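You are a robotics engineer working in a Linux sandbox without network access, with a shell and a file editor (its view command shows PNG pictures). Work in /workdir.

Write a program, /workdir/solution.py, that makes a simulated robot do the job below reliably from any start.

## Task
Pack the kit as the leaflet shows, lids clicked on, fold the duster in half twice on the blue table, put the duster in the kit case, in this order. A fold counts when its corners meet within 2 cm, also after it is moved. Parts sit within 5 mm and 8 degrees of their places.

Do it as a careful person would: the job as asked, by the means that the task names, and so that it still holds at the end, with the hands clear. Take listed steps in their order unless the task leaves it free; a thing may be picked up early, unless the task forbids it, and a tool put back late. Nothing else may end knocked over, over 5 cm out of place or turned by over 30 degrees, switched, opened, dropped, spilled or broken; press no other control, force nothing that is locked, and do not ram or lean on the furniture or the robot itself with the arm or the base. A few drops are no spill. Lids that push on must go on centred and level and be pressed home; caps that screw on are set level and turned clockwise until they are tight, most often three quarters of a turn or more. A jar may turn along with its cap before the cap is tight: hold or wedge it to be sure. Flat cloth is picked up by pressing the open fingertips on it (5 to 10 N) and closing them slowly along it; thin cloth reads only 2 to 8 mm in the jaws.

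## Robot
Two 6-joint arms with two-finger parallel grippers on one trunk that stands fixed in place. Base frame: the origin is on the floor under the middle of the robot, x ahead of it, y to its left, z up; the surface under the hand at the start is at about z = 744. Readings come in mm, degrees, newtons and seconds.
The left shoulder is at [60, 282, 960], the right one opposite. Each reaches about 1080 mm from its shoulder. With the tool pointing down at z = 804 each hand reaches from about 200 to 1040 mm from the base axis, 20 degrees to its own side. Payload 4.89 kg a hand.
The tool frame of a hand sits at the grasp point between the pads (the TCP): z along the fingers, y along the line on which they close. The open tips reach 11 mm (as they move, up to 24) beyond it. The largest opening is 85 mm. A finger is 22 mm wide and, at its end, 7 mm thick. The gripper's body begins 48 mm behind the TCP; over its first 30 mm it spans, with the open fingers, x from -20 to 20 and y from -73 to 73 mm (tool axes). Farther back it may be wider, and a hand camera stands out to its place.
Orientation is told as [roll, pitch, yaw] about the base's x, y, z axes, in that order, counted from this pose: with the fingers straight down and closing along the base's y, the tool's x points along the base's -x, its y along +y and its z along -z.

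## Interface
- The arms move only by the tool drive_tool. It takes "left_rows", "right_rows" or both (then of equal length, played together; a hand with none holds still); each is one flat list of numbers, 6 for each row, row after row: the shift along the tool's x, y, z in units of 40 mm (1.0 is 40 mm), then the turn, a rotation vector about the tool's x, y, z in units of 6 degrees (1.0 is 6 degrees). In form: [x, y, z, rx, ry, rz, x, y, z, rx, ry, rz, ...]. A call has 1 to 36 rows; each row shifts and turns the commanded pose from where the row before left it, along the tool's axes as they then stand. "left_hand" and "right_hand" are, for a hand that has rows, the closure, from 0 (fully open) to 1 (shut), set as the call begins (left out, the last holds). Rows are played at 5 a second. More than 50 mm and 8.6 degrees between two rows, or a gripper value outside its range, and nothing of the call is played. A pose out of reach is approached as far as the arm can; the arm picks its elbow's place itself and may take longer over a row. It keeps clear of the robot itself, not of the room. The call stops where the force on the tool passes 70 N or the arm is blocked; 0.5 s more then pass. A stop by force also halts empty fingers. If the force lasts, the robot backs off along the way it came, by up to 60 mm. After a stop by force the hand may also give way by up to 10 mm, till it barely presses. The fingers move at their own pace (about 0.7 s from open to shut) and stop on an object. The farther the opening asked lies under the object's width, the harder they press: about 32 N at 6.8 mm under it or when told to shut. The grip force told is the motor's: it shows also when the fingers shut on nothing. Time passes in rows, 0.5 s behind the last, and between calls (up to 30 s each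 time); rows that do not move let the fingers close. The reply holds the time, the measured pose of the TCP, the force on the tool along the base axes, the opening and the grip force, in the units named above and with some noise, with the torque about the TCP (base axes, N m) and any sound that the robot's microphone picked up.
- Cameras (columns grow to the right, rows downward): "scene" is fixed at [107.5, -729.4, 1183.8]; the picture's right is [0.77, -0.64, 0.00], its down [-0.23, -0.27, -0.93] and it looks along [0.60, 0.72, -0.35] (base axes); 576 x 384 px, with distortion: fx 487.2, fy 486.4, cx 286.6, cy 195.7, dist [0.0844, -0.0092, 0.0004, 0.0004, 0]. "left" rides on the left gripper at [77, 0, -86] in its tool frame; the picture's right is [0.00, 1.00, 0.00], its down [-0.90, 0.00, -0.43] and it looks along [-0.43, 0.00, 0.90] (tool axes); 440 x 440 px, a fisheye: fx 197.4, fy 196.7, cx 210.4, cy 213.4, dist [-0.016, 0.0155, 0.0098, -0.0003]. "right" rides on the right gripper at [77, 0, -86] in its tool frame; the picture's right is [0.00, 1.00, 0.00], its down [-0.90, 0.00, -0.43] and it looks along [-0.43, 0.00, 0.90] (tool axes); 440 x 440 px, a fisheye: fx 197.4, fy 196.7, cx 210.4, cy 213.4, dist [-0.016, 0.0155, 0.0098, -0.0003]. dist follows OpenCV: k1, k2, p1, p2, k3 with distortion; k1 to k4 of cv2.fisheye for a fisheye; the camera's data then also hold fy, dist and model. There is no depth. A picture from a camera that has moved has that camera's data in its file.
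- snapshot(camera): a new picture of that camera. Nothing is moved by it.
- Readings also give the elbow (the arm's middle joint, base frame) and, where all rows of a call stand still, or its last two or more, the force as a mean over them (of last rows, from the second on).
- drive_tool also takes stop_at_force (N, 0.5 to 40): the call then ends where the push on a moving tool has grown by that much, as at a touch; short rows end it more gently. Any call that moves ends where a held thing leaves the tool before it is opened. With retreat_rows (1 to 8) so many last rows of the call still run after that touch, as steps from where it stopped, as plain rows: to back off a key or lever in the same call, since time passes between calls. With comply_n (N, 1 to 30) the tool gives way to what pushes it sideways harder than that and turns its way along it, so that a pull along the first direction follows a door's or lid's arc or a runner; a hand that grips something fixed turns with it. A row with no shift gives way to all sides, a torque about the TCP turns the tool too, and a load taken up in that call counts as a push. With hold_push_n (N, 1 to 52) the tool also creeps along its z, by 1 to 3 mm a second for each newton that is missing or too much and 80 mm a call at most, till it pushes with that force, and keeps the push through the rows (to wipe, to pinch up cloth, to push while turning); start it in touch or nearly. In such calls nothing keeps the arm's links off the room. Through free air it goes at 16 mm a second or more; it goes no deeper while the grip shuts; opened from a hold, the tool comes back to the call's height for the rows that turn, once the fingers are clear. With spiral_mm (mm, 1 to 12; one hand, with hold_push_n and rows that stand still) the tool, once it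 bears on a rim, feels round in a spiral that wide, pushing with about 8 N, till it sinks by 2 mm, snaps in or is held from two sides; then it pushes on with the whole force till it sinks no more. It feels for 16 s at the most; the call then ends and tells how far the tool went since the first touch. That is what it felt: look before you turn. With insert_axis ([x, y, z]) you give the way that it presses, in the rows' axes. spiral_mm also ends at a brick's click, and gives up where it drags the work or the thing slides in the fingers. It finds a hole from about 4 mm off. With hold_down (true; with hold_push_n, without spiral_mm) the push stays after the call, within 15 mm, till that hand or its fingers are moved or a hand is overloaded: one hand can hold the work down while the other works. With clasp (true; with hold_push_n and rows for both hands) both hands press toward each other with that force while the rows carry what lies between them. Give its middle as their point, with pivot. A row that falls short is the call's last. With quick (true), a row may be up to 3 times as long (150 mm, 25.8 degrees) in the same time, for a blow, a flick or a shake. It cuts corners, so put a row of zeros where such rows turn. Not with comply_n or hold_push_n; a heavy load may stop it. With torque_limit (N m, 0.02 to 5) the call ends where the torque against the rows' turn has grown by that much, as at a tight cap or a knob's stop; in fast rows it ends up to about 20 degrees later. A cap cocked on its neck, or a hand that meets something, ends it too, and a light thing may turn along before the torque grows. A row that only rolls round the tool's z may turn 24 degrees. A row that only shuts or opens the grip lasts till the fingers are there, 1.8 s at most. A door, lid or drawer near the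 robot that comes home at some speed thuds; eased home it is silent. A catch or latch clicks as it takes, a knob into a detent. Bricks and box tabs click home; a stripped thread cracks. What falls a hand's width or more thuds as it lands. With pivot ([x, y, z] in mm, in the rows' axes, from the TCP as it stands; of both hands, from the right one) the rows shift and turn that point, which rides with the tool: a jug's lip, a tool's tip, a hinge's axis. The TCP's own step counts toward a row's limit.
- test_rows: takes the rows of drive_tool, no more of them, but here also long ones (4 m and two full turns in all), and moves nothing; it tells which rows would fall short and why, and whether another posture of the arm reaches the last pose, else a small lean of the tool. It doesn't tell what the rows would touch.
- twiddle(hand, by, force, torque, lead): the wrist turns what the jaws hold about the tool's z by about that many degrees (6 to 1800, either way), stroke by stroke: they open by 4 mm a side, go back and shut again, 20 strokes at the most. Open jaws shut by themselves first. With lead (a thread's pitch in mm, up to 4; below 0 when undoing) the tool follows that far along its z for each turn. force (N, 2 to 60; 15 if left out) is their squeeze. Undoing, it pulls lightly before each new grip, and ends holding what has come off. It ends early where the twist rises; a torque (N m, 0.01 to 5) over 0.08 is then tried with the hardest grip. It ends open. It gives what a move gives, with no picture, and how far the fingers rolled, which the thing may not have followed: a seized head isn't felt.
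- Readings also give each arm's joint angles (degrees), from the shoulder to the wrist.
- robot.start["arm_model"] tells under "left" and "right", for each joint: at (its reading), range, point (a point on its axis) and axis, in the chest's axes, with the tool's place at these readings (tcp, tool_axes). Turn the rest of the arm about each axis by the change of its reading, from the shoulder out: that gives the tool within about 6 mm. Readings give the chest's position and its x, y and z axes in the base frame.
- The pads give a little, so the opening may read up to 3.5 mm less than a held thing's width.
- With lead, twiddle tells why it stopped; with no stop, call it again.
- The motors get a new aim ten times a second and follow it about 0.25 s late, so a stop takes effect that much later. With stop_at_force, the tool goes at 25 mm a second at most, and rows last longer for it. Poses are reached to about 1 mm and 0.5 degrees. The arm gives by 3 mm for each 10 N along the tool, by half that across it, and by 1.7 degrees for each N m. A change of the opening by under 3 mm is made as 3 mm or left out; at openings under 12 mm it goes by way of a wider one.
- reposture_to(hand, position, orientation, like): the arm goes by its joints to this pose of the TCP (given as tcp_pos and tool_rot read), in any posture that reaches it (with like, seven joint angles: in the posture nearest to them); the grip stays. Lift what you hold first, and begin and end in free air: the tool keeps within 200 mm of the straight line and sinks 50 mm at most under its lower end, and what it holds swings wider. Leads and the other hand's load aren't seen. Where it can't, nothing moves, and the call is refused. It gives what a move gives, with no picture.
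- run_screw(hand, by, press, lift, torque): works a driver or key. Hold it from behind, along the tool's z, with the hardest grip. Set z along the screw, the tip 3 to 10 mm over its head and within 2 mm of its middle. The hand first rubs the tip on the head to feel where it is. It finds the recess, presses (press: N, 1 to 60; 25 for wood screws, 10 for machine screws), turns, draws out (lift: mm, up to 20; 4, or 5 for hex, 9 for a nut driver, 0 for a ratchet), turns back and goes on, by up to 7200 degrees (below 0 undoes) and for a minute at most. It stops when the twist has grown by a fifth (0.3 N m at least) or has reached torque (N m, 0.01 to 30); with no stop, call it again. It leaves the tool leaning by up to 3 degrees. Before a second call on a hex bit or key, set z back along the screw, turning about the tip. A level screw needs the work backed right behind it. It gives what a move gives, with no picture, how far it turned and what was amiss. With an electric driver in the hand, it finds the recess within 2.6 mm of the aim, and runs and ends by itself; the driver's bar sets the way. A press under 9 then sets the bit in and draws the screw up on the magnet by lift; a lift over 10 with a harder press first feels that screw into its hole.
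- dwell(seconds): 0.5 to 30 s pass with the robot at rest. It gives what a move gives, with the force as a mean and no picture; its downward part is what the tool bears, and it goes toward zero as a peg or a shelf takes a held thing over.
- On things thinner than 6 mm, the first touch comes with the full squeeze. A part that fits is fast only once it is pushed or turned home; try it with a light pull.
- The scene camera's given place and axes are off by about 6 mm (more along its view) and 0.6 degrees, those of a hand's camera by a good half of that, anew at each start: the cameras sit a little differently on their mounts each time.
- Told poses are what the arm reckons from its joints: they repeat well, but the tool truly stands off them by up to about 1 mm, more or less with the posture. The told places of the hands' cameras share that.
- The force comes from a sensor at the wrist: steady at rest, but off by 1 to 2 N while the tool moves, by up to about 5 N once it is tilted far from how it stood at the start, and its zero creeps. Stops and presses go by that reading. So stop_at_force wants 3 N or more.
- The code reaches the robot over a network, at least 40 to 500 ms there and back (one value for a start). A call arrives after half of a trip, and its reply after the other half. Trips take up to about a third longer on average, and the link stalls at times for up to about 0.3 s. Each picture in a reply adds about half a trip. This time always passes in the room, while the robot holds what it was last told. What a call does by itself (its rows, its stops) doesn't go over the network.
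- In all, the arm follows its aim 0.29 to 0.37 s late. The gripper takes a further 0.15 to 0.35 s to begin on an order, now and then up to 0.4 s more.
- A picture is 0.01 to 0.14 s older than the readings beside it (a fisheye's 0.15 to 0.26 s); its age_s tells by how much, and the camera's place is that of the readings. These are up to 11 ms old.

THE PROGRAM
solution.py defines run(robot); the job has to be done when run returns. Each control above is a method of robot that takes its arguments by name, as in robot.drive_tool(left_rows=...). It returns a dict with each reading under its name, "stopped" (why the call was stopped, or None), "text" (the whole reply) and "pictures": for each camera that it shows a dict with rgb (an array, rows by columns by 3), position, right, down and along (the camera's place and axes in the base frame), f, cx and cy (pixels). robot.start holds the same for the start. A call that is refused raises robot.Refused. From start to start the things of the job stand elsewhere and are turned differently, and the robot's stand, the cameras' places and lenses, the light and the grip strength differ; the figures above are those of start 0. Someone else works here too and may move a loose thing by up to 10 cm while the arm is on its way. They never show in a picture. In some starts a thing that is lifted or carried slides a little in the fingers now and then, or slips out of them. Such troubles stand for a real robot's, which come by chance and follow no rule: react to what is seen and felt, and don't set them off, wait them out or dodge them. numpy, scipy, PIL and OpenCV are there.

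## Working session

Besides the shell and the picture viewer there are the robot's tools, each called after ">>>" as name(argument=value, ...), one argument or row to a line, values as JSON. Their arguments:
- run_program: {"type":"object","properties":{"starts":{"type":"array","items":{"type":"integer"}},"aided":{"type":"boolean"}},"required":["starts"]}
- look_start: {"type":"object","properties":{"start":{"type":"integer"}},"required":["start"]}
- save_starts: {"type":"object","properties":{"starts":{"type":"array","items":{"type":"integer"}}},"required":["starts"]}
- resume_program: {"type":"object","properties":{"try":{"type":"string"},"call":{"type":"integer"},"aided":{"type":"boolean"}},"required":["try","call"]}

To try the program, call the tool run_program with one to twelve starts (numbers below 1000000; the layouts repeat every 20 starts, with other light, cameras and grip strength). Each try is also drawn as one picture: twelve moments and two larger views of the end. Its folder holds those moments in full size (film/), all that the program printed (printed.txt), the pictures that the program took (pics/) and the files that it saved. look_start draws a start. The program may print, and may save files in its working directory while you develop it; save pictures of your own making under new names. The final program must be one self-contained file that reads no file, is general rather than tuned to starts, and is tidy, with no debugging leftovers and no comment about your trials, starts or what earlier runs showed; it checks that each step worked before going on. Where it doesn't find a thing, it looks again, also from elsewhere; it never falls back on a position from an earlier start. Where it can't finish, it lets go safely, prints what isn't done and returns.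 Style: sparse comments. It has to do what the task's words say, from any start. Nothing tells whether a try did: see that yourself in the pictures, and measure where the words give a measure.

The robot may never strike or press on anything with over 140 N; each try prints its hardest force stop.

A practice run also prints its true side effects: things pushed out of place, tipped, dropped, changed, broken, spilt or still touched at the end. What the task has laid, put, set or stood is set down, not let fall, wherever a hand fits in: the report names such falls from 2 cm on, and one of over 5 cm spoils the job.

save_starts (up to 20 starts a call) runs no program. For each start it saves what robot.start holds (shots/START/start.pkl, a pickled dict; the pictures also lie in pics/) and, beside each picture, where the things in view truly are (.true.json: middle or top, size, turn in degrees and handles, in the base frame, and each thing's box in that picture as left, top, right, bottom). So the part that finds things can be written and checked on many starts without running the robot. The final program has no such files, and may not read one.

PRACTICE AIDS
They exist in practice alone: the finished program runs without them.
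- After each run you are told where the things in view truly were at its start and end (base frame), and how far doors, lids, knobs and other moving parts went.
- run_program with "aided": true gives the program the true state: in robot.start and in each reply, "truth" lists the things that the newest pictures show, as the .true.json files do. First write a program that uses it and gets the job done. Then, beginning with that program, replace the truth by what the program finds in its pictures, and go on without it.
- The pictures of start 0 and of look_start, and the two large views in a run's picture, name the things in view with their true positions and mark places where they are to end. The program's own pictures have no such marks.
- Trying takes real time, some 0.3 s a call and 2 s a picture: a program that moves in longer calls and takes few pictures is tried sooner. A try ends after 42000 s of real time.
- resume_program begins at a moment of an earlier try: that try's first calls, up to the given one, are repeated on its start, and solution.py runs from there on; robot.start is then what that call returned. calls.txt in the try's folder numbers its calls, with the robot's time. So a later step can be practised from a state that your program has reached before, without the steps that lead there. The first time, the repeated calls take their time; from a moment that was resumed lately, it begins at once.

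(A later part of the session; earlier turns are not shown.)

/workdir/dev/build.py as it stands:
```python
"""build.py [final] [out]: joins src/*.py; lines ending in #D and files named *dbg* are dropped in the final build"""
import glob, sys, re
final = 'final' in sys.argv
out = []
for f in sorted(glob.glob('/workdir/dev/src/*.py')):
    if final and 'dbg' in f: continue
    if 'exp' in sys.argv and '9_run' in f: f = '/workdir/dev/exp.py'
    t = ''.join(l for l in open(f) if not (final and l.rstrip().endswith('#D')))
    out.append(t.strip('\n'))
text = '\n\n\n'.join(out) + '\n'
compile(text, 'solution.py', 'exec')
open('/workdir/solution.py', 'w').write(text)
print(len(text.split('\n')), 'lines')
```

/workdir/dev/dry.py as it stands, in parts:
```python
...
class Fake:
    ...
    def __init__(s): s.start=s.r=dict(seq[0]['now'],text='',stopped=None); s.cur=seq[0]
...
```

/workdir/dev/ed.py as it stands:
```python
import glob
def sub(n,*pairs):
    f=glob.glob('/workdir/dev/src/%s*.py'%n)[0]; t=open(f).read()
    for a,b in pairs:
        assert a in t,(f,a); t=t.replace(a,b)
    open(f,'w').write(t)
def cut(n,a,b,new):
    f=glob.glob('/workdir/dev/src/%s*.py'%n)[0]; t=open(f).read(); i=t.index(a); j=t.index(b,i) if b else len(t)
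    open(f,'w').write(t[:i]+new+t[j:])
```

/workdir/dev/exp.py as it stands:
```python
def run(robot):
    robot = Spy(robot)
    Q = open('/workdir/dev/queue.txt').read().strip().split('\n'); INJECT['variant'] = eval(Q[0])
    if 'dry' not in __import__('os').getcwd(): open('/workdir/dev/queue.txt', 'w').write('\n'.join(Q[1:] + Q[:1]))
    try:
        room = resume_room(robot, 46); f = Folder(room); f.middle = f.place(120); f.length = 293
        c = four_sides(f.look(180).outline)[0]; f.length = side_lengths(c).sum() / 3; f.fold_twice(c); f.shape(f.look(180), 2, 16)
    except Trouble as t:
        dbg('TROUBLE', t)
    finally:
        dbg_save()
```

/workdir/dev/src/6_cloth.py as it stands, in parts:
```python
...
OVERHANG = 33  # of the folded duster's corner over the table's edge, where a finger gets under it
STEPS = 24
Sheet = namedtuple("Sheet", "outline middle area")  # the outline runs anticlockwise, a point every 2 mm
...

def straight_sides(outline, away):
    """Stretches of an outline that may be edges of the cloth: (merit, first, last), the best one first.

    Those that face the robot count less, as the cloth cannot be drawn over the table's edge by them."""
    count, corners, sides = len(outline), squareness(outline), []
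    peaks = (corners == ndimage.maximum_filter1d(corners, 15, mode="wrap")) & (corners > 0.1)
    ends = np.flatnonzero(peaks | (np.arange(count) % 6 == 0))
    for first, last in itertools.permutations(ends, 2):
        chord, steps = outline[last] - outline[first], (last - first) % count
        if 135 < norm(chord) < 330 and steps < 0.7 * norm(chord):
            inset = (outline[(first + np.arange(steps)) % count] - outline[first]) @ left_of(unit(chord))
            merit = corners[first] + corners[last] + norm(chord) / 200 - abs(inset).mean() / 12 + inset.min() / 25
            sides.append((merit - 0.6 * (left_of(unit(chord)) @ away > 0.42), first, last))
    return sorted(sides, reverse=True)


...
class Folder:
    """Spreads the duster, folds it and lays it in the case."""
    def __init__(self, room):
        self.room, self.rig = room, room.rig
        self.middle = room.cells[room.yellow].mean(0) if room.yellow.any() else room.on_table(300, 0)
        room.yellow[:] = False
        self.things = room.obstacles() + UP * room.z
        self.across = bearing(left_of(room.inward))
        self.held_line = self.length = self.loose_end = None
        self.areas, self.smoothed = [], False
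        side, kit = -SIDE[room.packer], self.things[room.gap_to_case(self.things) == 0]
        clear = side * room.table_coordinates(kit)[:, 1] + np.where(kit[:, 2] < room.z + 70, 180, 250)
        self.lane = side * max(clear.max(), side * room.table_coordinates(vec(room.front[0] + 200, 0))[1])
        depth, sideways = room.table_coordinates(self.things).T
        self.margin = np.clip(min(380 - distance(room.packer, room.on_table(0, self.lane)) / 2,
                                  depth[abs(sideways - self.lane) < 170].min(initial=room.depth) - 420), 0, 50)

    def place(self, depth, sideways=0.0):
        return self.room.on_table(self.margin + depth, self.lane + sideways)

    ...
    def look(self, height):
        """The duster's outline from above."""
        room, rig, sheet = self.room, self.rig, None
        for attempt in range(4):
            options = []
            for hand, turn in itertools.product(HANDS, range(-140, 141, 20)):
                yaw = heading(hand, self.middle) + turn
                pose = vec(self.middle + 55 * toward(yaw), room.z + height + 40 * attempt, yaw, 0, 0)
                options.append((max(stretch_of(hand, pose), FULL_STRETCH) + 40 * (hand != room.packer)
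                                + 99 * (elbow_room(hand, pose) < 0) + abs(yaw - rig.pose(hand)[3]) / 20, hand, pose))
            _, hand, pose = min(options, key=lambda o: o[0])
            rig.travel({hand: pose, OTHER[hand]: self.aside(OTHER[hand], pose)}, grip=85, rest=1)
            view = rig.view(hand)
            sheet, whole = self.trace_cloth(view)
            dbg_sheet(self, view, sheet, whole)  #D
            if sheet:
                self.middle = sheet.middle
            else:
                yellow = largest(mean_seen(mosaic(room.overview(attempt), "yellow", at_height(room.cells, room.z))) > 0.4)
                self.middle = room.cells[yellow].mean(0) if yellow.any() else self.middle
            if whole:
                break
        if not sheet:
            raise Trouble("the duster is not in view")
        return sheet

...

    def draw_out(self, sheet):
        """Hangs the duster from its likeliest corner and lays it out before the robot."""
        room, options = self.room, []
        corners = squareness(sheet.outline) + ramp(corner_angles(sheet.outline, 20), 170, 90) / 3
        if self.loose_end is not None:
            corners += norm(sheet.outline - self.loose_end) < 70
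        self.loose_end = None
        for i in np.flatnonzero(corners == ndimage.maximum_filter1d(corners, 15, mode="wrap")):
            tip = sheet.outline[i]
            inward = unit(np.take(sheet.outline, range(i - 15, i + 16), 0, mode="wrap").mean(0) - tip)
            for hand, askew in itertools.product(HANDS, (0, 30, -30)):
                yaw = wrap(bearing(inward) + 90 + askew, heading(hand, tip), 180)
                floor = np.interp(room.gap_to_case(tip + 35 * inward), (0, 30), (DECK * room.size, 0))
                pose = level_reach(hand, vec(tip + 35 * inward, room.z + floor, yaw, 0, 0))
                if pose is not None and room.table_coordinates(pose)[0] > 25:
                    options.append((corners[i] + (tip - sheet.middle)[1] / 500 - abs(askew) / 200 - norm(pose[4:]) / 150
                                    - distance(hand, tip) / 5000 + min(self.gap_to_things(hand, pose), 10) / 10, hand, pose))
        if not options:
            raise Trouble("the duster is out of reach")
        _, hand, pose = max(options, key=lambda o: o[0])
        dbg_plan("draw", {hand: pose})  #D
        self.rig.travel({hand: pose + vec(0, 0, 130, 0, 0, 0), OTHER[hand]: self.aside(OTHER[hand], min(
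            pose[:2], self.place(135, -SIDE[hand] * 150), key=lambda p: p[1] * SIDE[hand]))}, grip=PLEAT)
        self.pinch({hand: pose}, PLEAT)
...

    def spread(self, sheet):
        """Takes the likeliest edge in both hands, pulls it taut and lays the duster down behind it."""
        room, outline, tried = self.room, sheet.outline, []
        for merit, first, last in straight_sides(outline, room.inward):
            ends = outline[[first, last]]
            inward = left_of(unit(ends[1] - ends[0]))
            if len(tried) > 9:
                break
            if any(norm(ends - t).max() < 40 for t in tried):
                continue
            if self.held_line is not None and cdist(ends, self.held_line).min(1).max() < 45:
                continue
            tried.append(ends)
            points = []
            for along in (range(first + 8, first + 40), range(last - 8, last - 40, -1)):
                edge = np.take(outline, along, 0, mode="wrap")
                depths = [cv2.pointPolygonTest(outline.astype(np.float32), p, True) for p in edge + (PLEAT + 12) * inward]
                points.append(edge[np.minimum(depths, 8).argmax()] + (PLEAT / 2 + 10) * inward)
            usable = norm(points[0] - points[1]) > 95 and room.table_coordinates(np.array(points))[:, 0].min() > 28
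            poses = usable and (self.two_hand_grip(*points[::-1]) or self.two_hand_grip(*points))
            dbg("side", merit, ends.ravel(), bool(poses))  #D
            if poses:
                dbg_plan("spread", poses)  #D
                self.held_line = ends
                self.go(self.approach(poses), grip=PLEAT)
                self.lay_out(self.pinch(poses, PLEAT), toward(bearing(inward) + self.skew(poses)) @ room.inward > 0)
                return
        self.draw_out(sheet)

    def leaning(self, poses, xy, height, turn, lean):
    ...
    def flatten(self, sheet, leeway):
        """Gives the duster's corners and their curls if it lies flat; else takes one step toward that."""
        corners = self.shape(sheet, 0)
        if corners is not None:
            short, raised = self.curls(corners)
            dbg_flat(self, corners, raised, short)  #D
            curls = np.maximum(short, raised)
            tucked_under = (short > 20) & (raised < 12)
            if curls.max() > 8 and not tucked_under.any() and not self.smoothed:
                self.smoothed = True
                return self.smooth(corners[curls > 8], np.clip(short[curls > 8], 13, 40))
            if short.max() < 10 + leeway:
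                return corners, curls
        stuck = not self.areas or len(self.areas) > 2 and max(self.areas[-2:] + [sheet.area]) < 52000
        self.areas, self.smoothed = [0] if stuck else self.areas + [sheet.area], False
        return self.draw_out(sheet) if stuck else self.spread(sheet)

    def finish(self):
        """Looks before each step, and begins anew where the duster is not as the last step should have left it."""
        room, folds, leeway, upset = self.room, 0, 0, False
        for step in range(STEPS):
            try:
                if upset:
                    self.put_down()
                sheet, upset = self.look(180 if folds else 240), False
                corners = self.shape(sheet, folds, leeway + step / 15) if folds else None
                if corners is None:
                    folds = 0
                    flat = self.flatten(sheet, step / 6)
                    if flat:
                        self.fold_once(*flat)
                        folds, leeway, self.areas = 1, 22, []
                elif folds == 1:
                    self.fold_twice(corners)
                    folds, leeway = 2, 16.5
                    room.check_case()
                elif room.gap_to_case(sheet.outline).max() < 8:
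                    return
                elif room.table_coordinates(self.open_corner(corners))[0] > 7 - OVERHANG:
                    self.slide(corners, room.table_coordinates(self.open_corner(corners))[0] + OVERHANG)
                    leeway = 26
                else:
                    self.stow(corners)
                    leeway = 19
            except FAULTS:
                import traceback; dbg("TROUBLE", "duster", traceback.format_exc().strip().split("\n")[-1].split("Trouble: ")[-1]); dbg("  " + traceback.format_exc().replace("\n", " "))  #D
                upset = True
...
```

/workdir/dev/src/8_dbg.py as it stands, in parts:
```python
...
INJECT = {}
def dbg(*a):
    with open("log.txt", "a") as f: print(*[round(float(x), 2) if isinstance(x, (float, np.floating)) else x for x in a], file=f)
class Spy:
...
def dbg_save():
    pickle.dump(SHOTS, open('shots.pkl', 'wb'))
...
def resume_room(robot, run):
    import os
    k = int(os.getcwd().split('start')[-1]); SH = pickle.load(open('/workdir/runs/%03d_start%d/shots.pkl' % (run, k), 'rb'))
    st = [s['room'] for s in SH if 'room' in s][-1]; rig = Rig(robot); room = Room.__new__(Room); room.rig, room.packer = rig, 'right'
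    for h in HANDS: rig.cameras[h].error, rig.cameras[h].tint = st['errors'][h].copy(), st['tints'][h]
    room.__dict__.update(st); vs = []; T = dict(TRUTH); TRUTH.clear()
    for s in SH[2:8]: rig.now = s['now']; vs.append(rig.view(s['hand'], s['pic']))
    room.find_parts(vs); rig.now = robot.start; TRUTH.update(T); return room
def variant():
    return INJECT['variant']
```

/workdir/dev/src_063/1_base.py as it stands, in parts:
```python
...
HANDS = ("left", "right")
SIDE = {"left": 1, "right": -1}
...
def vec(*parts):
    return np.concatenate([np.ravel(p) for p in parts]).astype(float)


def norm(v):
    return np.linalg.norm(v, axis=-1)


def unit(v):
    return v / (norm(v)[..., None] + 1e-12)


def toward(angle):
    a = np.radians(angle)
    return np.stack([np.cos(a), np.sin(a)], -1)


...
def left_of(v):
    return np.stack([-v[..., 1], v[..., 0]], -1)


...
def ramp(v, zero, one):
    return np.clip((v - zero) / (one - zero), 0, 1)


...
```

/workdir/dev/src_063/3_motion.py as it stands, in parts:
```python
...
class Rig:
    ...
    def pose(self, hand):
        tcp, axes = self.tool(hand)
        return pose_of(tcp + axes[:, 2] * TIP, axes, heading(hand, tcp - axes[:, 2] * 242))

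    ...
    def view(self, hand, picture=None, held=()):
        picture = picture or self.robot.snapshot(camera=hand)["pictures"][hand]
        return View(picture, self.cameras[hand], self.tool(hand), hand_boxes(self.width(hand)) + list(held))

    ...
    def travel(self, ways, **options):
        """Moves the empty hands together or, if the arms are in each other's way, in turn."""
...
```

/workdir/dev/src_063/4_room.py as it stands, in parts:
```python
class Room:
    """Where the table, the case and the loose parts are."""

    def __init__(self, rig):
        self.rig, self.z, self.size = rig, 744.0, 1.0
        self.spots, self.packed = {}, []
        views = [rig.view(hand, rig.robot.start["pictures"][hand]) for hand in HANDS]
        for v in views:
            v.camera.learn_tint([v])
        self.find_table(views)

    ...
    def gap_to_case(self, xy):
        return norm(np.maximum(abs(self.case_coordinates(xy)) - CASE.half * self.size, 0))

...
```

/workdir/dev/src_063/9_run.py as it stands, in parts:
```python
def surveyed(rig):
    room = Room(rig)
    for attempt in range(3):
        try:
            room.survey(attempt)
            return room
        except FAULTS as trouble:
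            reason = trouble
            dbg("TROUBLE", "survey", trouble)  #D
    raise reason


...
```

```bash
cd /workdir/dev; python3 - <<'E'
from ed import *
sub('6',
('def straight_sides(outline, away):','def straight_sides(outline, away, whim):'),
('''            sides.append((merit - 0.6 * (left_of(unit(chord)) @ away > 0.42), first, last))''',
 '''            sides.append((merit - 0.6 * (left_of(unit(chord)) @ away > 0.42) + unit(chord) @ whim, first, last))'''),
('''        self.areas, self.smoothed = [], False
''','''        self.areas, self.smoothed, self.dice = [], False, np.random.default_rng(0)
'''),
('def draw_out(self, sheet):','def draw_out(self, sheet, whim):'),
('(tip - sheet.middle)[1] / 500 - abs(askew) / 200 - norm(pose[4:]) / 150','inward @ (whim - (0, 0.25)) - abs(askew) / 200 - norm(pose[4:]) / 150'),
('def spread(self, sheet):','def spread(self, sheet, whim):'),
('straight_sides(outline, room.inward):','straight_sides(outline, room.inward, whim):'),
('''                return
        self.draw_out(sheet)''','''                return
        self.draw_out(sheet, whim)'''),
('if short.max() < 10 + leeway:','if short.max() < 9.5 + leeway:'),
('''        stuck = not self.areas or len(self.areas) > 2 and max(self.areas[-2:] + [sheet.area]) < 52000
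        self.areas, self.smoothed = [0] if stuck else self.areas + [sheet.area], False
        return self.draw_out(sheet) if stuck else self.spread(sheet)
''','''        stuck = not self.areas or len(self.areas) % 3 == 0 and max(self.areas[-2:] + [sheet.area]) < 52000
        whim = toward(self.dice.uniform(0, 360)) * ramp(len(self.areas), 4, 8) * 0.7  # so that no choice recurs for ever
        self.areas, self.smoothed = self.areas + [sheet.area], False
        return self.draw_out(sheet, whim) if stuck else self.spread(sheet, whim)
'''),
('leeway + step / 15) if folds','leeway + step / 20) if folds'),
('self.flatten(sheet, step / 6)','self.flatten(sheet, step / 20)'),
('folds, leeway, self.areas = 1, 22, []','folds, leeway, self.areas = 1, 19, []'),
('''                elif room.gap_to_case(sheet.outline).max() < 8:
''','''                elif room.gap_to_case(sheet.outline).max() < 8:
                    if step < STEPS - 7: dbg("TROUBLE", "duster", "DONE"); folds = 0; continue  #D
'''),
('STEPS = 24','STEPS = 21'),
)
sub('4',('''    def __init__(self, rig):
        self.rig, self.z, self.size = rig, 744.0, 1.0
        self.spots, self.packed = {}, []
        views = [rig.view(hand, rig.robot.start["pictures"][hand]) for hand in HANDS]
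''','''    def __init__(self, rig, views):
        self.rig, self.z, self.size = rig, 744.0, 1.0
        self.spots, self.packed = {}, []
'''))
sub('9',('''    room = Room(rig)
    for attempt in range(3):
        try:
''','''    for attempt in range(4):
        try:
            if attempt:
                rig.travel({hand: vec(500 + 80 * attempt, 280 * SIDE[hand], 1130, 0, 0, 0) for hand in HANDS}, rest=1)
            room = Room(rig, [rig.view(hand, None if attempt else rig.robot.start["pictures"][hand]) for hand in HANDS])
'''))
sub('8',("return INJECT['variant']","return INJECT.get('variant', (14, ((44, 22, 6), (0, 24, 5))))"))
E
cd ..; python3 dev/build.py exp; cat > /tmp/exp_finish.py <<'E'
def run(robot):
    robot = Spy(robot)
    try:
        room = resume_room(robot, 46); f = Folder(room); f.middle = f.place(190); f.finish()
    except Trouble as t:
        dbg('TROUBLE', t)
    finally:
        dbg_save()
E
cp dev/exp.py dev/exp_fold2.py; cp /tmp/exp_finish.py dev/exp_finish.py; cp dev/exp_finish.py dev/exp.py; python3 dev/build.py exp; python3 dev/dry.py 46 85 0 1 2 3 4 5 6 7 8 9 10 11; python3 dev/build.py
```

```text
1733 lines
1730 lines
815
TROUBLE the duster is not folded and in the case
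    1706.3 r [687.8,
1764 lines
```

>>> run_program(
  starts=[116,122,124,126,128,130,131,132,134,135,143,161],
  aided=true,
)

```text
start 116: the program ran to its end; ended at 1460 s after 636 calls; force stops 0; side effects: none; picture: runs/065_start116/film.png
truly, at the start (base frame, mm): kit case middle [657.0, -190.0, 751.0], turned 9.0 degrees; cleaner bottle middle [452.0, 490.0, 785.0], turned -8.0 degrees; suede brush middle [571.0, 188.0, 755.0], turned -33.0 degrees; brown cream jar middle [445.0, -46.0, 759.0], turned 169.0 degrees; black cream jar middle [422.0, 344.0, 759.0], turned -11.0 degrees; bottle cap middle [527.0, 298.0, 751.0], turned -2.0 degrees; brown jar lid middle [449.0, 203.0, 745.0], turned -71.0 degrees; black jar lid middle [557.0, 50.0, 745.0], turned 149.0 degrees; duster middle [728.0, 293.0, 760.0], its own corners [[661.0, 368.0, 746.0], [715.0, 307.0, 740.0], [681.0, 241.0, 771.0], [804.0, 386.0, 740.0]], 29% lying open; blue table top [740.0, 9.0, 739.0], turned -86.0 degrees; kit case top [663.0, -235.0, 743.0], turned 9.0 degrees
truly, at the end (base frame, mm): kit case middle [657.0, -190.0, 751.0], turned 8.0 degrees; cleaner bottle middle [542.0, -110.0, 795.0], turned -60.0 degrees; suede brush middle [741.0, -79.0, 765.0], turned 9.0 degrees; brown cream jar middle [606.0, -101.0, 769.0], turned 180.0 degrees; black cream jar middle [674.0, -89.0, 769.0], turned -57.0 degrees; bottle cap middle [542.0, -110.0, 835.0], turned -43.0 degrees; brown jar lid middle [606.0, -101.0, 787.0], turned -111.0 degrees; black jar lid middle [674.0, -89.0, 787.0], turned 122.0 degrees; duster middle [547.0, 280.0, 749.0], its own corners [[423.0, 144.0, 740.0], [535.0, 406.0, 743.0], [551.0, 253.0, 740.0], [488.0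, 371.0, 762.0]], 37% lying open; blue table top [740.0, 9.0, 739.0], turned -86.0 degrees; kit case top [664.0, -235.0, 743.0], turned 8.0 degrees
Not done: duster (the duster is not folded and in the case).

start 122: the program ran to its end; ended at 1687 s after 641 calls; force stops 0; side effects: none; picture: runs/065_start122/film.png
truly, at the start (base frame, mm): kit case middle [712.0, -408.0, 745.0], turned 97.0 degrees; cleaner bottle middle [577.0, 204.0, 778.0], turned 85.0 degrees; suede brush middle [664.0, 18.0, 749.0], turned -102.0 degrees; brown cream jar middle [645.0, -102.0, 752.0], turned 31.0 degrees; black cream jar middle [737.0, -158.0, 752.0], turned -174.0 degrees; bottle cap middle [537.0, 11.0, 744.0], turned 10.0 degrees; brown jar lid middle [645.0, -200.0, 739.0], turned 91.0 degrees; black jar lid middle [503.0, -232.0, 739.0], turned 75.0 degrees; duster middle [845.0, 79.0, 753.0], its own corners [[785.0, 152.0, 737.0], [833.0, 68.0, 734.0], [784.0, 50.0, 745.0], [906.0, 167.0, 734.0]], 23% lying open; blue table top [825.0, -175.0, 733.0], turned -94.0 degrees; kit case top [756.0, -402.0, 737.0], turned 97.0 degrees
truly, at the end (base frame, mm): kit case middle [712.0, -408.0, 745.0], turned 97.0 degrees; cleaner bottle middle [631.0, -519.0, 788.0], turned -40.0 degrees; suede brush middle [605.0, -321.0, 759.0], turned -82.0 degrees; brown cream jar middle [622.0, -457.0, 762.0], turned -69.0 degrees; black cream jar middle [614.0, -388.0, 762.0], turned 92.0 degrees; bottle cap middle [631.0, -519.0, 828.0], turned -97.0 degrees; brown jar lid middle [622.0, -457.0, 780.0], turned 60.0 degrees; black jar lid middle [614.0, -388.0, 780.0], turned -5.0 degrees; duster middle [635.0, 2.0, 735.0], its own corners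 [[574.0, 155.0, 734.0], [575.0, 147.0, 736.0], [557.0, -142.0, 735.0], [555.0, -139.0, 735.0]], 53% lying open; blue table top [825.0, -175.0, 733.0], turned -94.0 degrees; kit case top [757.0, -402.0, 737.0], turned 97.0 degrees; kit leaflet middle [997.0, -394.0, 864.0], turned -93.0 degrees
Not done: duster (the duster is not folded and in the case).

start 124: the program ran to its end; ended at 1671 s after 665 calls; force stops 0; side effects: none; picture: runs/065_start124/film.png
truly, at the start (base frame, mm): kit case middle [803.0, -214.0, 752.0], turned -158.0 degrees; cleaner bottle middle [645.0, 476.0, 788.0], turned 167.0 degrees; suede brush middle [594.0, 182.0, 757.0], turned -117.0 degrees; brown cream jar middle [841.0, 65.0, 760.0], turned -145.0 degrees; black cream jar middle [601.0, 4.0, 760.0], turned -58.0 degrees; bottle cap middle [648.0, 271.0, 752.0], turned 152.0 degrees; brown jar lid middle [715.0, 41.0, 746.0], turned -133.0 degrees; black jar lid middle [720.0, 459.0, 746.0], turned -165.0 degrees; duster middle [897.0, 207.0, 759.0], its own corners [[814.0, 250.0, 747.0], [884.0, 214.0, 741.0], [859.0, 152.0, 761.0], [931.0, 322.0, 741.0]], 26% lying open; blue table top [917.0, -38.0, 740.0], turned -84.0 degrees; kit case top [785.0, -171.0, 744.0], turned -158.0 degrees
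truly, at the end (base frame, mm): kit case middle [805.0, -214.0, 752.0], turned -158.0 degrees; cleaner bottle middle [943.0, -269.0, 798.0], turned 161.0 degrees; suede brush middle [749.0, -346.0, 767.0], turned -158.0 degrees; brown cream jar middle [880.0, -294.0, 770.0], turned -130.0 degrees; black cream jar middle [810.0, -320.0, 770.0], turned -42.0 degrees; bottle cap middle [943.0, -269.0, 840.0], turned 149.0 degrees; brown jar lid middle [880.0, -294.0, 789.0], turned -137.0 degrees; black jar lid middle [810.0, -320.0, 789.0], turned 108.0 degrees; duster middle [724.0, 139.0, 742.0], its own corners [[558.0, 263.0, 741.0], [599.0, -23.0, 742.0], [890.0, 12.0, 741.0], [838.0, 284.0, 741.0]], 99% lying open; blue table top [917.0, -38.0, 740.0], turned -84.0 degrees; kit case top [788.0, -170.0, 744.0], turned -158.0 degrees
Not done: duster (the duster is not folded and in the case).

start 126: the program ran to its end; ended at 1641 s after 609 calls; force stops 0; side effects: none; picture: runs/065_start126/film.png
truly, at the start (base frame, mm): kit case middle [736.0, -411.0, 753.0], turned -15.0 degrees; cleaner bottle middle [554.0, 195.0, 788.0], turned 93.0 degrees; suede brush middle [692.0, 367.0, 757.0], turned -170.0 degrees; brown cream jar middle [692.0, -157.0, 761.0], turned -114.0 degrees; black cream jar middle [554.0, -20.0, 761.0], turned -108.0 degrees; bottle cap middle [480.0, 231.0, 752.0], turned 124.0 degrees; brown jar lid middle [587.0, 303.0, 747.0], turned 95.0 degrees; black jar lid middle [646.0, 43.0, 747.0], turned 107.0 degrees; duster middle [791.0, 165.0, 761.0], its own corners [[713.0, 216.0, 742.0], [781.0, 158.0, 741.0], [747.0, 129.0, 757.0], [832.0, 274.0, 741.0]], 25% lying open; blue table top [805.0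, -45.0, 741.0], turned -85.0 degrees; kit case top [724.0, -456.0, 745.0], turned -15.0 degrees; kit leaflet middle [1042.0, -261.0, 868.0], turned -87.0 degrees
truly, at the end (base frame, mm): kit case middle [736.0, -410.0, 753.0], turned -15.0 degrees; cleaner bottle middle [661.0, -286.0, 798.0], turned 34.0 degrees; suede brush middle [861.0, -341.0, 767.0], turned -16.0 degrees; brown cream jar middle [725.0, -304.0, 771.0], turned -160.0 degrees; black cream jar middle [796.0, -322.0, 771.0], turned -139.0 degrees; bottle cap middle [661.0, -286.0, 838.0], turned 67.0 degrees; brown jar lid middle [725.0, -304.0, 789.0], turned -9.0 degrees; black jar lid middle [796.0, -322.0, 789.0], turned 64.0 degrees; duster middle [724.0, -456.0, 748.0], its own corners [[776.0, -541.0, 750.0], [774.0, -539.0, 751.0], [776.0, -533.0, 763.0], [775.0, -539.0, 748.0]], 27% lying open; blue table top [805.0, -45.0, 741.0], turned -85.0 degrees; kit case top [724.0, -454.0, 745.0], turned -15.0 degrees
Done: the kit is packed and the folded duster lies in the case.

start 128: the program ran to its end; ended at 1568 s after 678 calls; force stops 0; side effects: none; picture: runs/065_start128/film.png
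truly, at the start (base frame, mm): kit case middle [808.0, -437.0, 746.0], turned 91.0 degrees; cleaner bottle middle [576.0, 128.0, 782.0], turned -59.0 degrees; suede brush middle [765.0, 137.0, 751.0], turned -177.0 degrees; brown cream jar middle [649.0, 272.0, 754.0], turned -29.0 degrees; black cream jar middle [593.0, -82.0, 754.0], turned 130.0 degrees; bottle cap middle [675.0, 361.0, 746.0], turned -76.0 degrees; brown jar lid middle [830.0, -49.0, 740.0], turned -102.0 degrees; black jar lid middle [726.0, -199.0, 740.0], turned -19.0 degrees; duster middle [908.0, 221.0, 753.0], its own corners [[838.0, 286.0, 742.0], [893.0, 203.0, 735.0], [858.0, 168.0, 740.0], [951.0, 316.0, 735.0]], 25% lying open; blue table top [881.0, -82.0, 734.0], turned -94.0 degrees; kit case top [855.0, -437.0, 738.0], turned 91.0 degrees
truly, at the end (base frame, mm): kit case middle [811.0, -435.0, 746.0], turned 91.0 degrees; cleaner bottle middle [713.0, -541.0, 792.0], turned 177.0 degrees; suede brush middle [710.0, -333.0, 761.0], turned -90.0 degrees; brown cream jar middle [712.0, -476.0, 764.0], turned 169.0 degrees; black cream jar middle [711.0, -404.0, 764.0], turned 29.0 degrees; bottle cap middle [713.0, -541.0, 833.0], turned 168.0 degrees; brown jar lid middle [712.0, -476.0, 783.0], turned 152.0 degrees; black jar lid middle [711.0, -404.0, 783.0], turned -117.0 degrees; duster middle [869.0, -437.0, 742.0], its own corners [[938.0, -503.0, 741.0], [938.0, -491.0, 752.0], [937.0, -508.0, 745.0], [938.0, -507.0, 744.0]], 26% lying open; blue table top [881.0, -82.0, 734.0], turned -94.0 degrees; kit case top [857.0, -435.0, 738.0], turned 91.0 degrees; kit leaflet middle [1061.0, -314.0, 869.0], turned -81.0 degrees
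Not done: duster (the duster is not folded and in the case).

start 130: the program ran to its end; ended at 1566 s after 646 calls; force stops 0; side effects: none; picture: runs/065_start130/film.png
truly, at the start (base frame, mm): kit case middle [776.0, -389.0, 749.0], turned -47.0 degrees; cleaner bottle middle [815.0, 259.0, 784.0], turned -83.0 degrees; suede brush middle [675.0, 145.0, 754.0], turned -141.0 degrees; brown cream jar middle [636.0, 274.0, 757.0], turned -126.0 degrees; black cream jar middle [678.0, -36.0, 757.0], turned 0.0 degrees; bottle cap middle [766.0, 82.0, 749.0], turned 27.0 degrees; brown jar lid middle [629.0, -123.0, 743.0], turned 58.0 degrees; black jar lid middle [803.0, -130.0, 743.0], turned 141.0 degrees; duster middle [895.0, 204.0, 759.0], its own corners [[823.0, 280.0, 750.0], [867.0, 192.0, 738.0], [851.0, 152.0, 772.0], [910.0, 313.0, 739.0]], 25% lying open; blue table top [898.0, -140.0, 737.0], turned -92.0 degrees; kit case top [743.0, -420.0, 741.0], turned -47.0 degrees
truly, at the end (base frame, mm): kit case middle [777.0, -388.0, 749.0], turned -47.0 degrees; cleaner bottle middle [780.0, -245.0, 794.0], turned -151.0 degrees; suede brush middle [918.0, -395.0, 764.0], turned -47.0 degrees; brown cream jar middle [824.0, -292.0, 767.0], turned 163.0 degrees; black cream jar middle [872.0, -346.0, 767.0], turned -64.0 degrees; bottle cap middle [780.0, -245.0, 835.0], turned -46.0 degrees; brown jar lid middle [824.0, -292.0, 785.0], turned -5.0 degrees; black jar lid middle [872.0, -346.0, 785.0], turned 53.0 degrees; duster middle [758.0, 18.0, 739.0], its own corners [[619.0, 171.0, 740.0], [613.0, -114.0, 738.0], [899.0, -135.0, 738.0], [902.0, 154.0, 738.0]], 98% lying open; blue table top [898.0,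 -140.0, 737.0], turned -92.0 degrees; kit case top [743.0, -420.0, 741.0], turned -47.0 degrees
Not done: duster (the duster is not folded and in the case).

start 131: the program ran to its end; ended at 1291 s after 580 calls; force stops 0; side effects: none; picture: runs/065_start131/film.png
truly, at the start (base frame, mm): kit case middle [828.0, -319.0, 759.0], turned -122.0 degrees; cleaner bottle middle [648.0, 203.0, 792.0], turned 61.0 degrees; suede brush middle [710.0, 194.0, 763.0], turned 15.0 degrees; brown cream jar middle [691.0, -85.0, 766.0], turned -27.0 degrees; black cream jar middle [658.0, 334.0, 766.0], turned 94.0 degrees; bottle cap middle [743.0, 89.0, 758.0], turned 86.0 degrees; brown jar lid middle [846.0, 37.0, 753.0], turned -19.0 degrees; black jar lid middle [695.0, -2.0, 753.0], turned -149.0 degrees; duster middle [916.0, 178.0, 767.0], its own corners [[825.0, 243.0, 755.0], [890.0, 172.0, 749.0], [920.0, 98.0, 772.0], [960.0, 289.0, 748.0]], 32% lying open; blue table top [913.0, -50.0, 747.0], turned -88.0 degrees; kit case top [792.0, -296.0, 751.0], turned -122.0 degrees
truly, at the end (base frame, mm): kit case middle [830.0, -318.0, 759.0], turned -122.0 degrees; cleaner bottle middle [961.0, -287.0, 801.0], turned 81.0 degrees; suede brush middle [857.0, -448.0, 772.0], turned 57.0 degrees; brown cream jar middle [930.0, -337.0, 776.0], turned -17.0 degrees; black cream jar middle [893.0, -394.0, 776.0], turned 131.0 degrees; bottle cap middle [961.0, -287.0, 839.0], turned 117.0 degrees; brown jar lid middle [930.0, -337.0, 793.0], turned -26.0 degrees; black jar lid middle [893.0, -394.0, 793.0], turned -115.0 degrees; duster middle [792.0, -298.0, 755.0], its own corners [[767.0, -204.0, 754.0], [775.0, -203.0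, 755.0], [775.0, -201.0, 756.0], [777.0, -206.0, 759.0]], 27% lying open; blue table top [913.0, -50.0, 747.0], turned -88.0 degrees; kit case top [793.0, -295.0, 751.0], turned -122.0 degrees
Done: the kit is packed and the folded duster lies in the case.

start 132: the program ran to its end; ended at 649 s after 272 calls; force stops 0; side effects: none; picture: runs/065_start132/film.png
truly, at the start (base frame, mm): kit case middle [756.0, -90.0, 745.0], turned -144.0 degrees; cleaner bottle middle [614.0, 278.0, 777.0], turned 52.0 degrees; suede brush middle [744.0, 566.0, 749.0], turned 68.0 degrees; brown cream jar middle [639.0, 149.0, 752.0], turned -116.0 degrees; black cream jar middle [541.0, 294.0, 752.0], turned 170.0 degrees; bottle cap middle [500.0, 533.0, 744.0], turned 34.0 degrees; brown jar lid middle [632.0, 441.0, 739.0], turned 56.0 degrees; black jar lid middle [536.0, 385.0, 739.0], turned 42.0 degrees; duster middle [885.0, 431.0, 753.0], its own corners [[797.0, 468.0, 743.0], [870.0, 416.0, 738.0], [848.0, 374.0, 738.0], [907.0, 542.0, 734.0]], 25% lying open; blue table top [866.0, 133.0, 733.0], turned -84.0 degrees; kit case top [730.0, -55.0, 737.0], turned -144.0 degrees
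truly, at the end (base frame, mm): kit case middle [758.0, -88.0, 745.0], turned -144.0 degrees; cleaner bottle middle [614.0, 278.0, 777.0], turned 52.0 degrees; suede brush middle [745.0, 451.0, 747.0], turned 39.0 degrees; brown cream jar middle [844.0, -143.0, 761.0], turned -26.0 degrees; black cream jar middle [788.0, -181.0, 761.0], turned -141.0 degrees; bottle cap middle [500.0, 533.0, 744.0], turned 34.0 degrees; brown jar lid middle [844.0, -143.0, 779.0], turned 11.0 degrees; black jar lid middle [788.0, -181.0, 779.0], turned 28.0 degrees; duster middle [885.0, 431.0, 753.0], its own corners [[797.0, 468.0, 743.0], [870.0, 416.0, 738.0], [848.0, 374.0, 738.0], [907.0, 542.0, 734.0]], 25% lying open; blue table top [866.0, 133.0, 733.0], turned -84.0 degrees; kit case top [732.0, -53.0, 737.0], turned -144.0 degrees
Not done: brush, bottle, cap, duster (the fingers met something at the brush).

start 134: the program ran to its end; ended at 1428 s after 620 calls; force stops 0; side effects: none; picture: runs/065_start134/film.png
truly, at the start (base frame, mm): kit case middle [701.0, -441.0, 748.0], turned 106.0 degrees; cleaner bottle middle [572.0, 152.0, 782.0], turned 91.0 degrees; suede brush middle [468.0, 249.0, 752.0], turned -121.0 degrees; brown cream jar middle [578.0, -37.0, 756.0], turned -69.0 degrees; black cream jar middle [667.0, -61.0, 756.0], turned -167.0 degrees; bottle cap middle [607.0, 343.0, 747.0], turned -115.0 degrees; brown jar lid middle [587.0, -176.0, 742.0], turned 144.0 degrees; black jar lid middle [474.0, 27.0, 742.0], turned 68.0 degrees; duster middle [766.0, 168.0, 757.0], its own corners [[677.0, 182.0, 751.0], [719.0, 156.0, 737.0], [766.0, 93.0, 749.0], [795.0, 255.0, 737.0]], 22% lying open; blue table top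 [768.0, -133.0, 736.0], turned -89.0 degrees; kit case top [744.0, -428.0, 740.0], turned 106.0 degrees; kit leaflet middle [992.0, -295.0, 863.0], turned -90.0 degrees
truly, at the end (base frame, mm): kit case middle [701.0, -441.0, 748.0], turned 106.0 degrees; cleaner bottle middle [636.0, -566.0, 792.0], turned -22.0 degrees; suede brush middle [579.0, -372.0, 762.0], turned -74.0 degrees; brown cream jar middle [618.0, -504.0, 765.0], turned -170.0 degrees; black cream jar middle [599.0, -436.0, 765.0], turned 76.0 degrees; bottle cap middle [636.0, -566.0, 832.0], turned 142.0 degrees; brown jar lid middle [618.0, -504.0, 783.0], turned 58.0 degrees; black jar lid middle [599.0, -436.0, 783.0], turned -40.0 degrees; duster middle [746.0, -425.0, 743.0], its own corners [[789.0, -339.0, 741.0], [799.0, -342.0, 746.0], [799.0, -342.0, 753.0], [790.0, -347.0, 756.0]], 27% lying open; blue table top [768.0, -133.0, 736.0], turned -89.0 degrees; kit case top [745.0, -428.0, 740.0], turned 106.0 degrees
Done: the kit is packed and the folded duster lies in the case.

start 135: the program ran to its end; ended at 874 s after 329 calls; force stops 0; side effects: none; picture: runs/065_start135/film.png
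truly, at the start (base frame, mm): kit case middle [539.0, -520.0, 758.0], turned -109.0 degrees; cleaner bottle middle [655.0, 263.0, 796.0], turned 35.0 degrees; suede brush middle [486.0, 274.0, 763.0], turned 175.0 degrees; brown cream jar middle [429.0, -8.0, 767.0], turned 111.0 degrees; black cream jar middle [546.0, -156.0, 767.0], turned -8.0 degrees; bottle cap middle [478.0, 110.0, 758.0], turned 86.0 degrees; brown jar lid middle [525.0, -235.0, 752.0], turned -155.0 degrees; black jar lid middle [577.0, -65.0, 752.0], turned 174.0 degrees; duster middle [767.0, 90.0, 767.0], its own corners [[706.0, 166.0, 752.0], [763.0, 99.0, 746.0], [714.0, 52.0, 778.0], [832.0, 184.0, 746.0]], 27% lying open; blue table top [721.0, -182.0, 745.0], turned -96.0 degrees; kit case top [492.0, -504.0, 750.0], turned -109.0 degrees
truly, at the end (base frame, mm): kit case middle [540.0, -516.0, 758.0], turned -110.0 degrees; cleaner bottle middle [677.0, -447.0, 807.0], turned 80.0 degrees; suede brush middle [603.0, -657.0, 774.0], turned 69.0 degrees; brown cream jar middle [656.0, -512.0, 778.0], turned -15.0 degrees; black cream jar middle [629.0, -587.0, 778.0], turned -147.0 degrees; bottle cap middle [681.0, -323.0, 758.0], turned 162.0 degrees; brown jar lid middle [656.0, -512.0, 797.0], turned 88.0 degrees; black jar lid middle [629.0, -587.0, 797.0], turned 37.0 degrees; duster middle [767.0, 90.0, 767.0], its own corners [[706.0, 166.0, 752.0], [763.0, 99.0, 746.0], [714.0, 52.0, 778.0], [832.0, 184.0, 746.0]], 27% lying open; blue table top [721.0, -182.0, 745.0], turned -96.0 degrees; kit case top [494.0, -499.0, 750.0], turned -110.0 degrees; kit leaflet middle [941.0, -451.0, 869.0], turned -98.0 degrees
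Not done: cap, duster (the cap does not go in).

start 143: the program ran to its end; ended at 1653 s after 639 calls; force stops 0; side effects: none; picture: runs/065_start143/film.png
truly, at the start (base frame, mm): kit case middle [630.0, -339.0, 753.0], turned 95.0 degrees; cleaner bottle middle [429.0, 44.0, 789.0], turned -155.0 degrees; suede brush middle [381.0, 329.0, 758.0], turned 108.0 degrees; brown cream jar middle [456.0, -87.0, 761.0], turned -97.0 degrees; black cream jar middle [603.0, 330.0, 761.0], turned 163.0 degrees; bottle cap middle [402.0, 228.0, 753.0], turned 24.0 degrees; brown jar lid middle [618.0, 1.0, 747.0], turned 149.0 degrees; black jar lid middle [674.0, -97.0, 747.0], turned 130.0 degrees; duster middle [660.0, 234.0, 761.0], its own corners [[582.0, 294.0, 747.0], [650.0, 224.0, 742.0], [615.0, 183.0, 764.0], [696.0, 334.0, 742.0]], 26% lying open; blue table top [680.0, -60.0, 741.0], turned -86.0 degrees; kit case top [677.0, -336.0, 745.0], turned 95.0 degrees; kit leaflet middle [927.0, -169.0, 868.0], turned -86.0 degrees
truly, at the end (base frame, mm): kit case middle [632.0, -340.0, 753.0], turned 95.0 degrees; cleaner bottle middle [541.0, -454.0, 799.0], turned 81.0 degrees; suede brush middle [523.0, -245.0, 768.0], turned 95.0 degrees; brown cream jar middle [535.0, -389.0, 771.0], turned 162.0 degrees; black cream jar middle [530.0, -315.0, 771.0], turned 117.0 degrees; bottle cap middle [541.0, -454.0, 840.0], turned -113.0 degrees; brown jar lid middle [535.0, -389.0, 790.0], turned 46.0 degrees; black jar lid middle [530.0, -315.0, 790.0], turned 59.0 degrees; duster middle [677.0, -336.0, 749.0], its own corners [[738.0, -259.0, 754.0], [740.0, -262.0, 754.0], [732.0, -260.0, 754.0], [739.0, -257.0,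 751.0]], 26% lying open; blue table top [680.0, -60.0, 741.0], turned -86.0 degrees; kit case top [678.0, -337.0, 745.0], turned 95.0 degrees
Done: the kit is packed and the folded duster lies in the case.

start 161: the program ran to its end; ended at 1578 s after 665 calls; force stops 0; side effects: none; picture: runs/065_start161/film.png
truly, at the start (base frame, mm): kit case middle [505.0, -304.0, 755.0], turned -7.0 degrees; cleaner bottle middle [279.0, 344.0, 792.0], turned -115.0 degrees; suede brush middle [378.0, 441.0, 760.0], turned 18.0 degrees; brown cream jar middle [420.0, 230.0, 764.0], turned 57.0 degrees; black cream jar middle [583.0, 37.0, 764.0], turned -106.0 degrees; bottle cap middle [406.0, 552.0, 755.0], turned -115.0 degrees; brown jar lid middle [310.0, -22.0, 749.0], turned 93.0 degrees; black jar lid middle [431.0, -18.0, 749.0], turned 61.0 degrees; duster middle [544.0, 387.0, 764.0], its own corners [[471.0, 454.0, 746.0], [528.0, 376.0, 743.0], [500.0, 349.0, 780.0], [600.0, 489.0, 743.0]], 28% lying open; blue table top [592.0, 63.0, 743.0], turned -93.0 degrees; kit case top [499.0, -352.0, 747.0], turned -7.0 degrees; kit leaflet middle [813.0, -101.0, 869.0], turned -89.0 degrees
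truly, at the end (base frame, mm): kit case middle [505.0, -304.0, 755.0], turned -7.0 degrees; cleaner bottle middle [411.0, -186.0, 803.0], turned -175.0 degrees; suede brush middle [624.0, -215.0, 770.0], turned -7.0 degrees; brown cream jar middle [479.0, -196.0, 774.0], turned 10.0 degrees; black cream jar middle [554.0, -205.0, 774.0], turned -143.0 degrees; bottle cap middle [411.0, -186.0, 845.0], turned 169.0 degrees; brown jar lid middle [479.0, -196.0, 793.0], turned 45.0 degrees; black jar lid middle [554.0, -205.0, 793.0], turned 20.0 degrees; duster middle [498.0, 80.0, 744.0], its own corners [[655.0, 217.0, 743.0], [375.0, 221.0, 768.0], [342.0, -56.0, 743.0], [636.0, -76.0, 743.0]], 98% lying open; blue table top [592.0, 63.0, 743.0], turned -93.0 degrees; kit case top [499.0, -352.0, 747.0], turned -7.0 degrees; kit leaflet middle [813.0, -101.0, 869.0], turned -89.0 degrees
Not done: duster (the duster is not folded and in the case).
```

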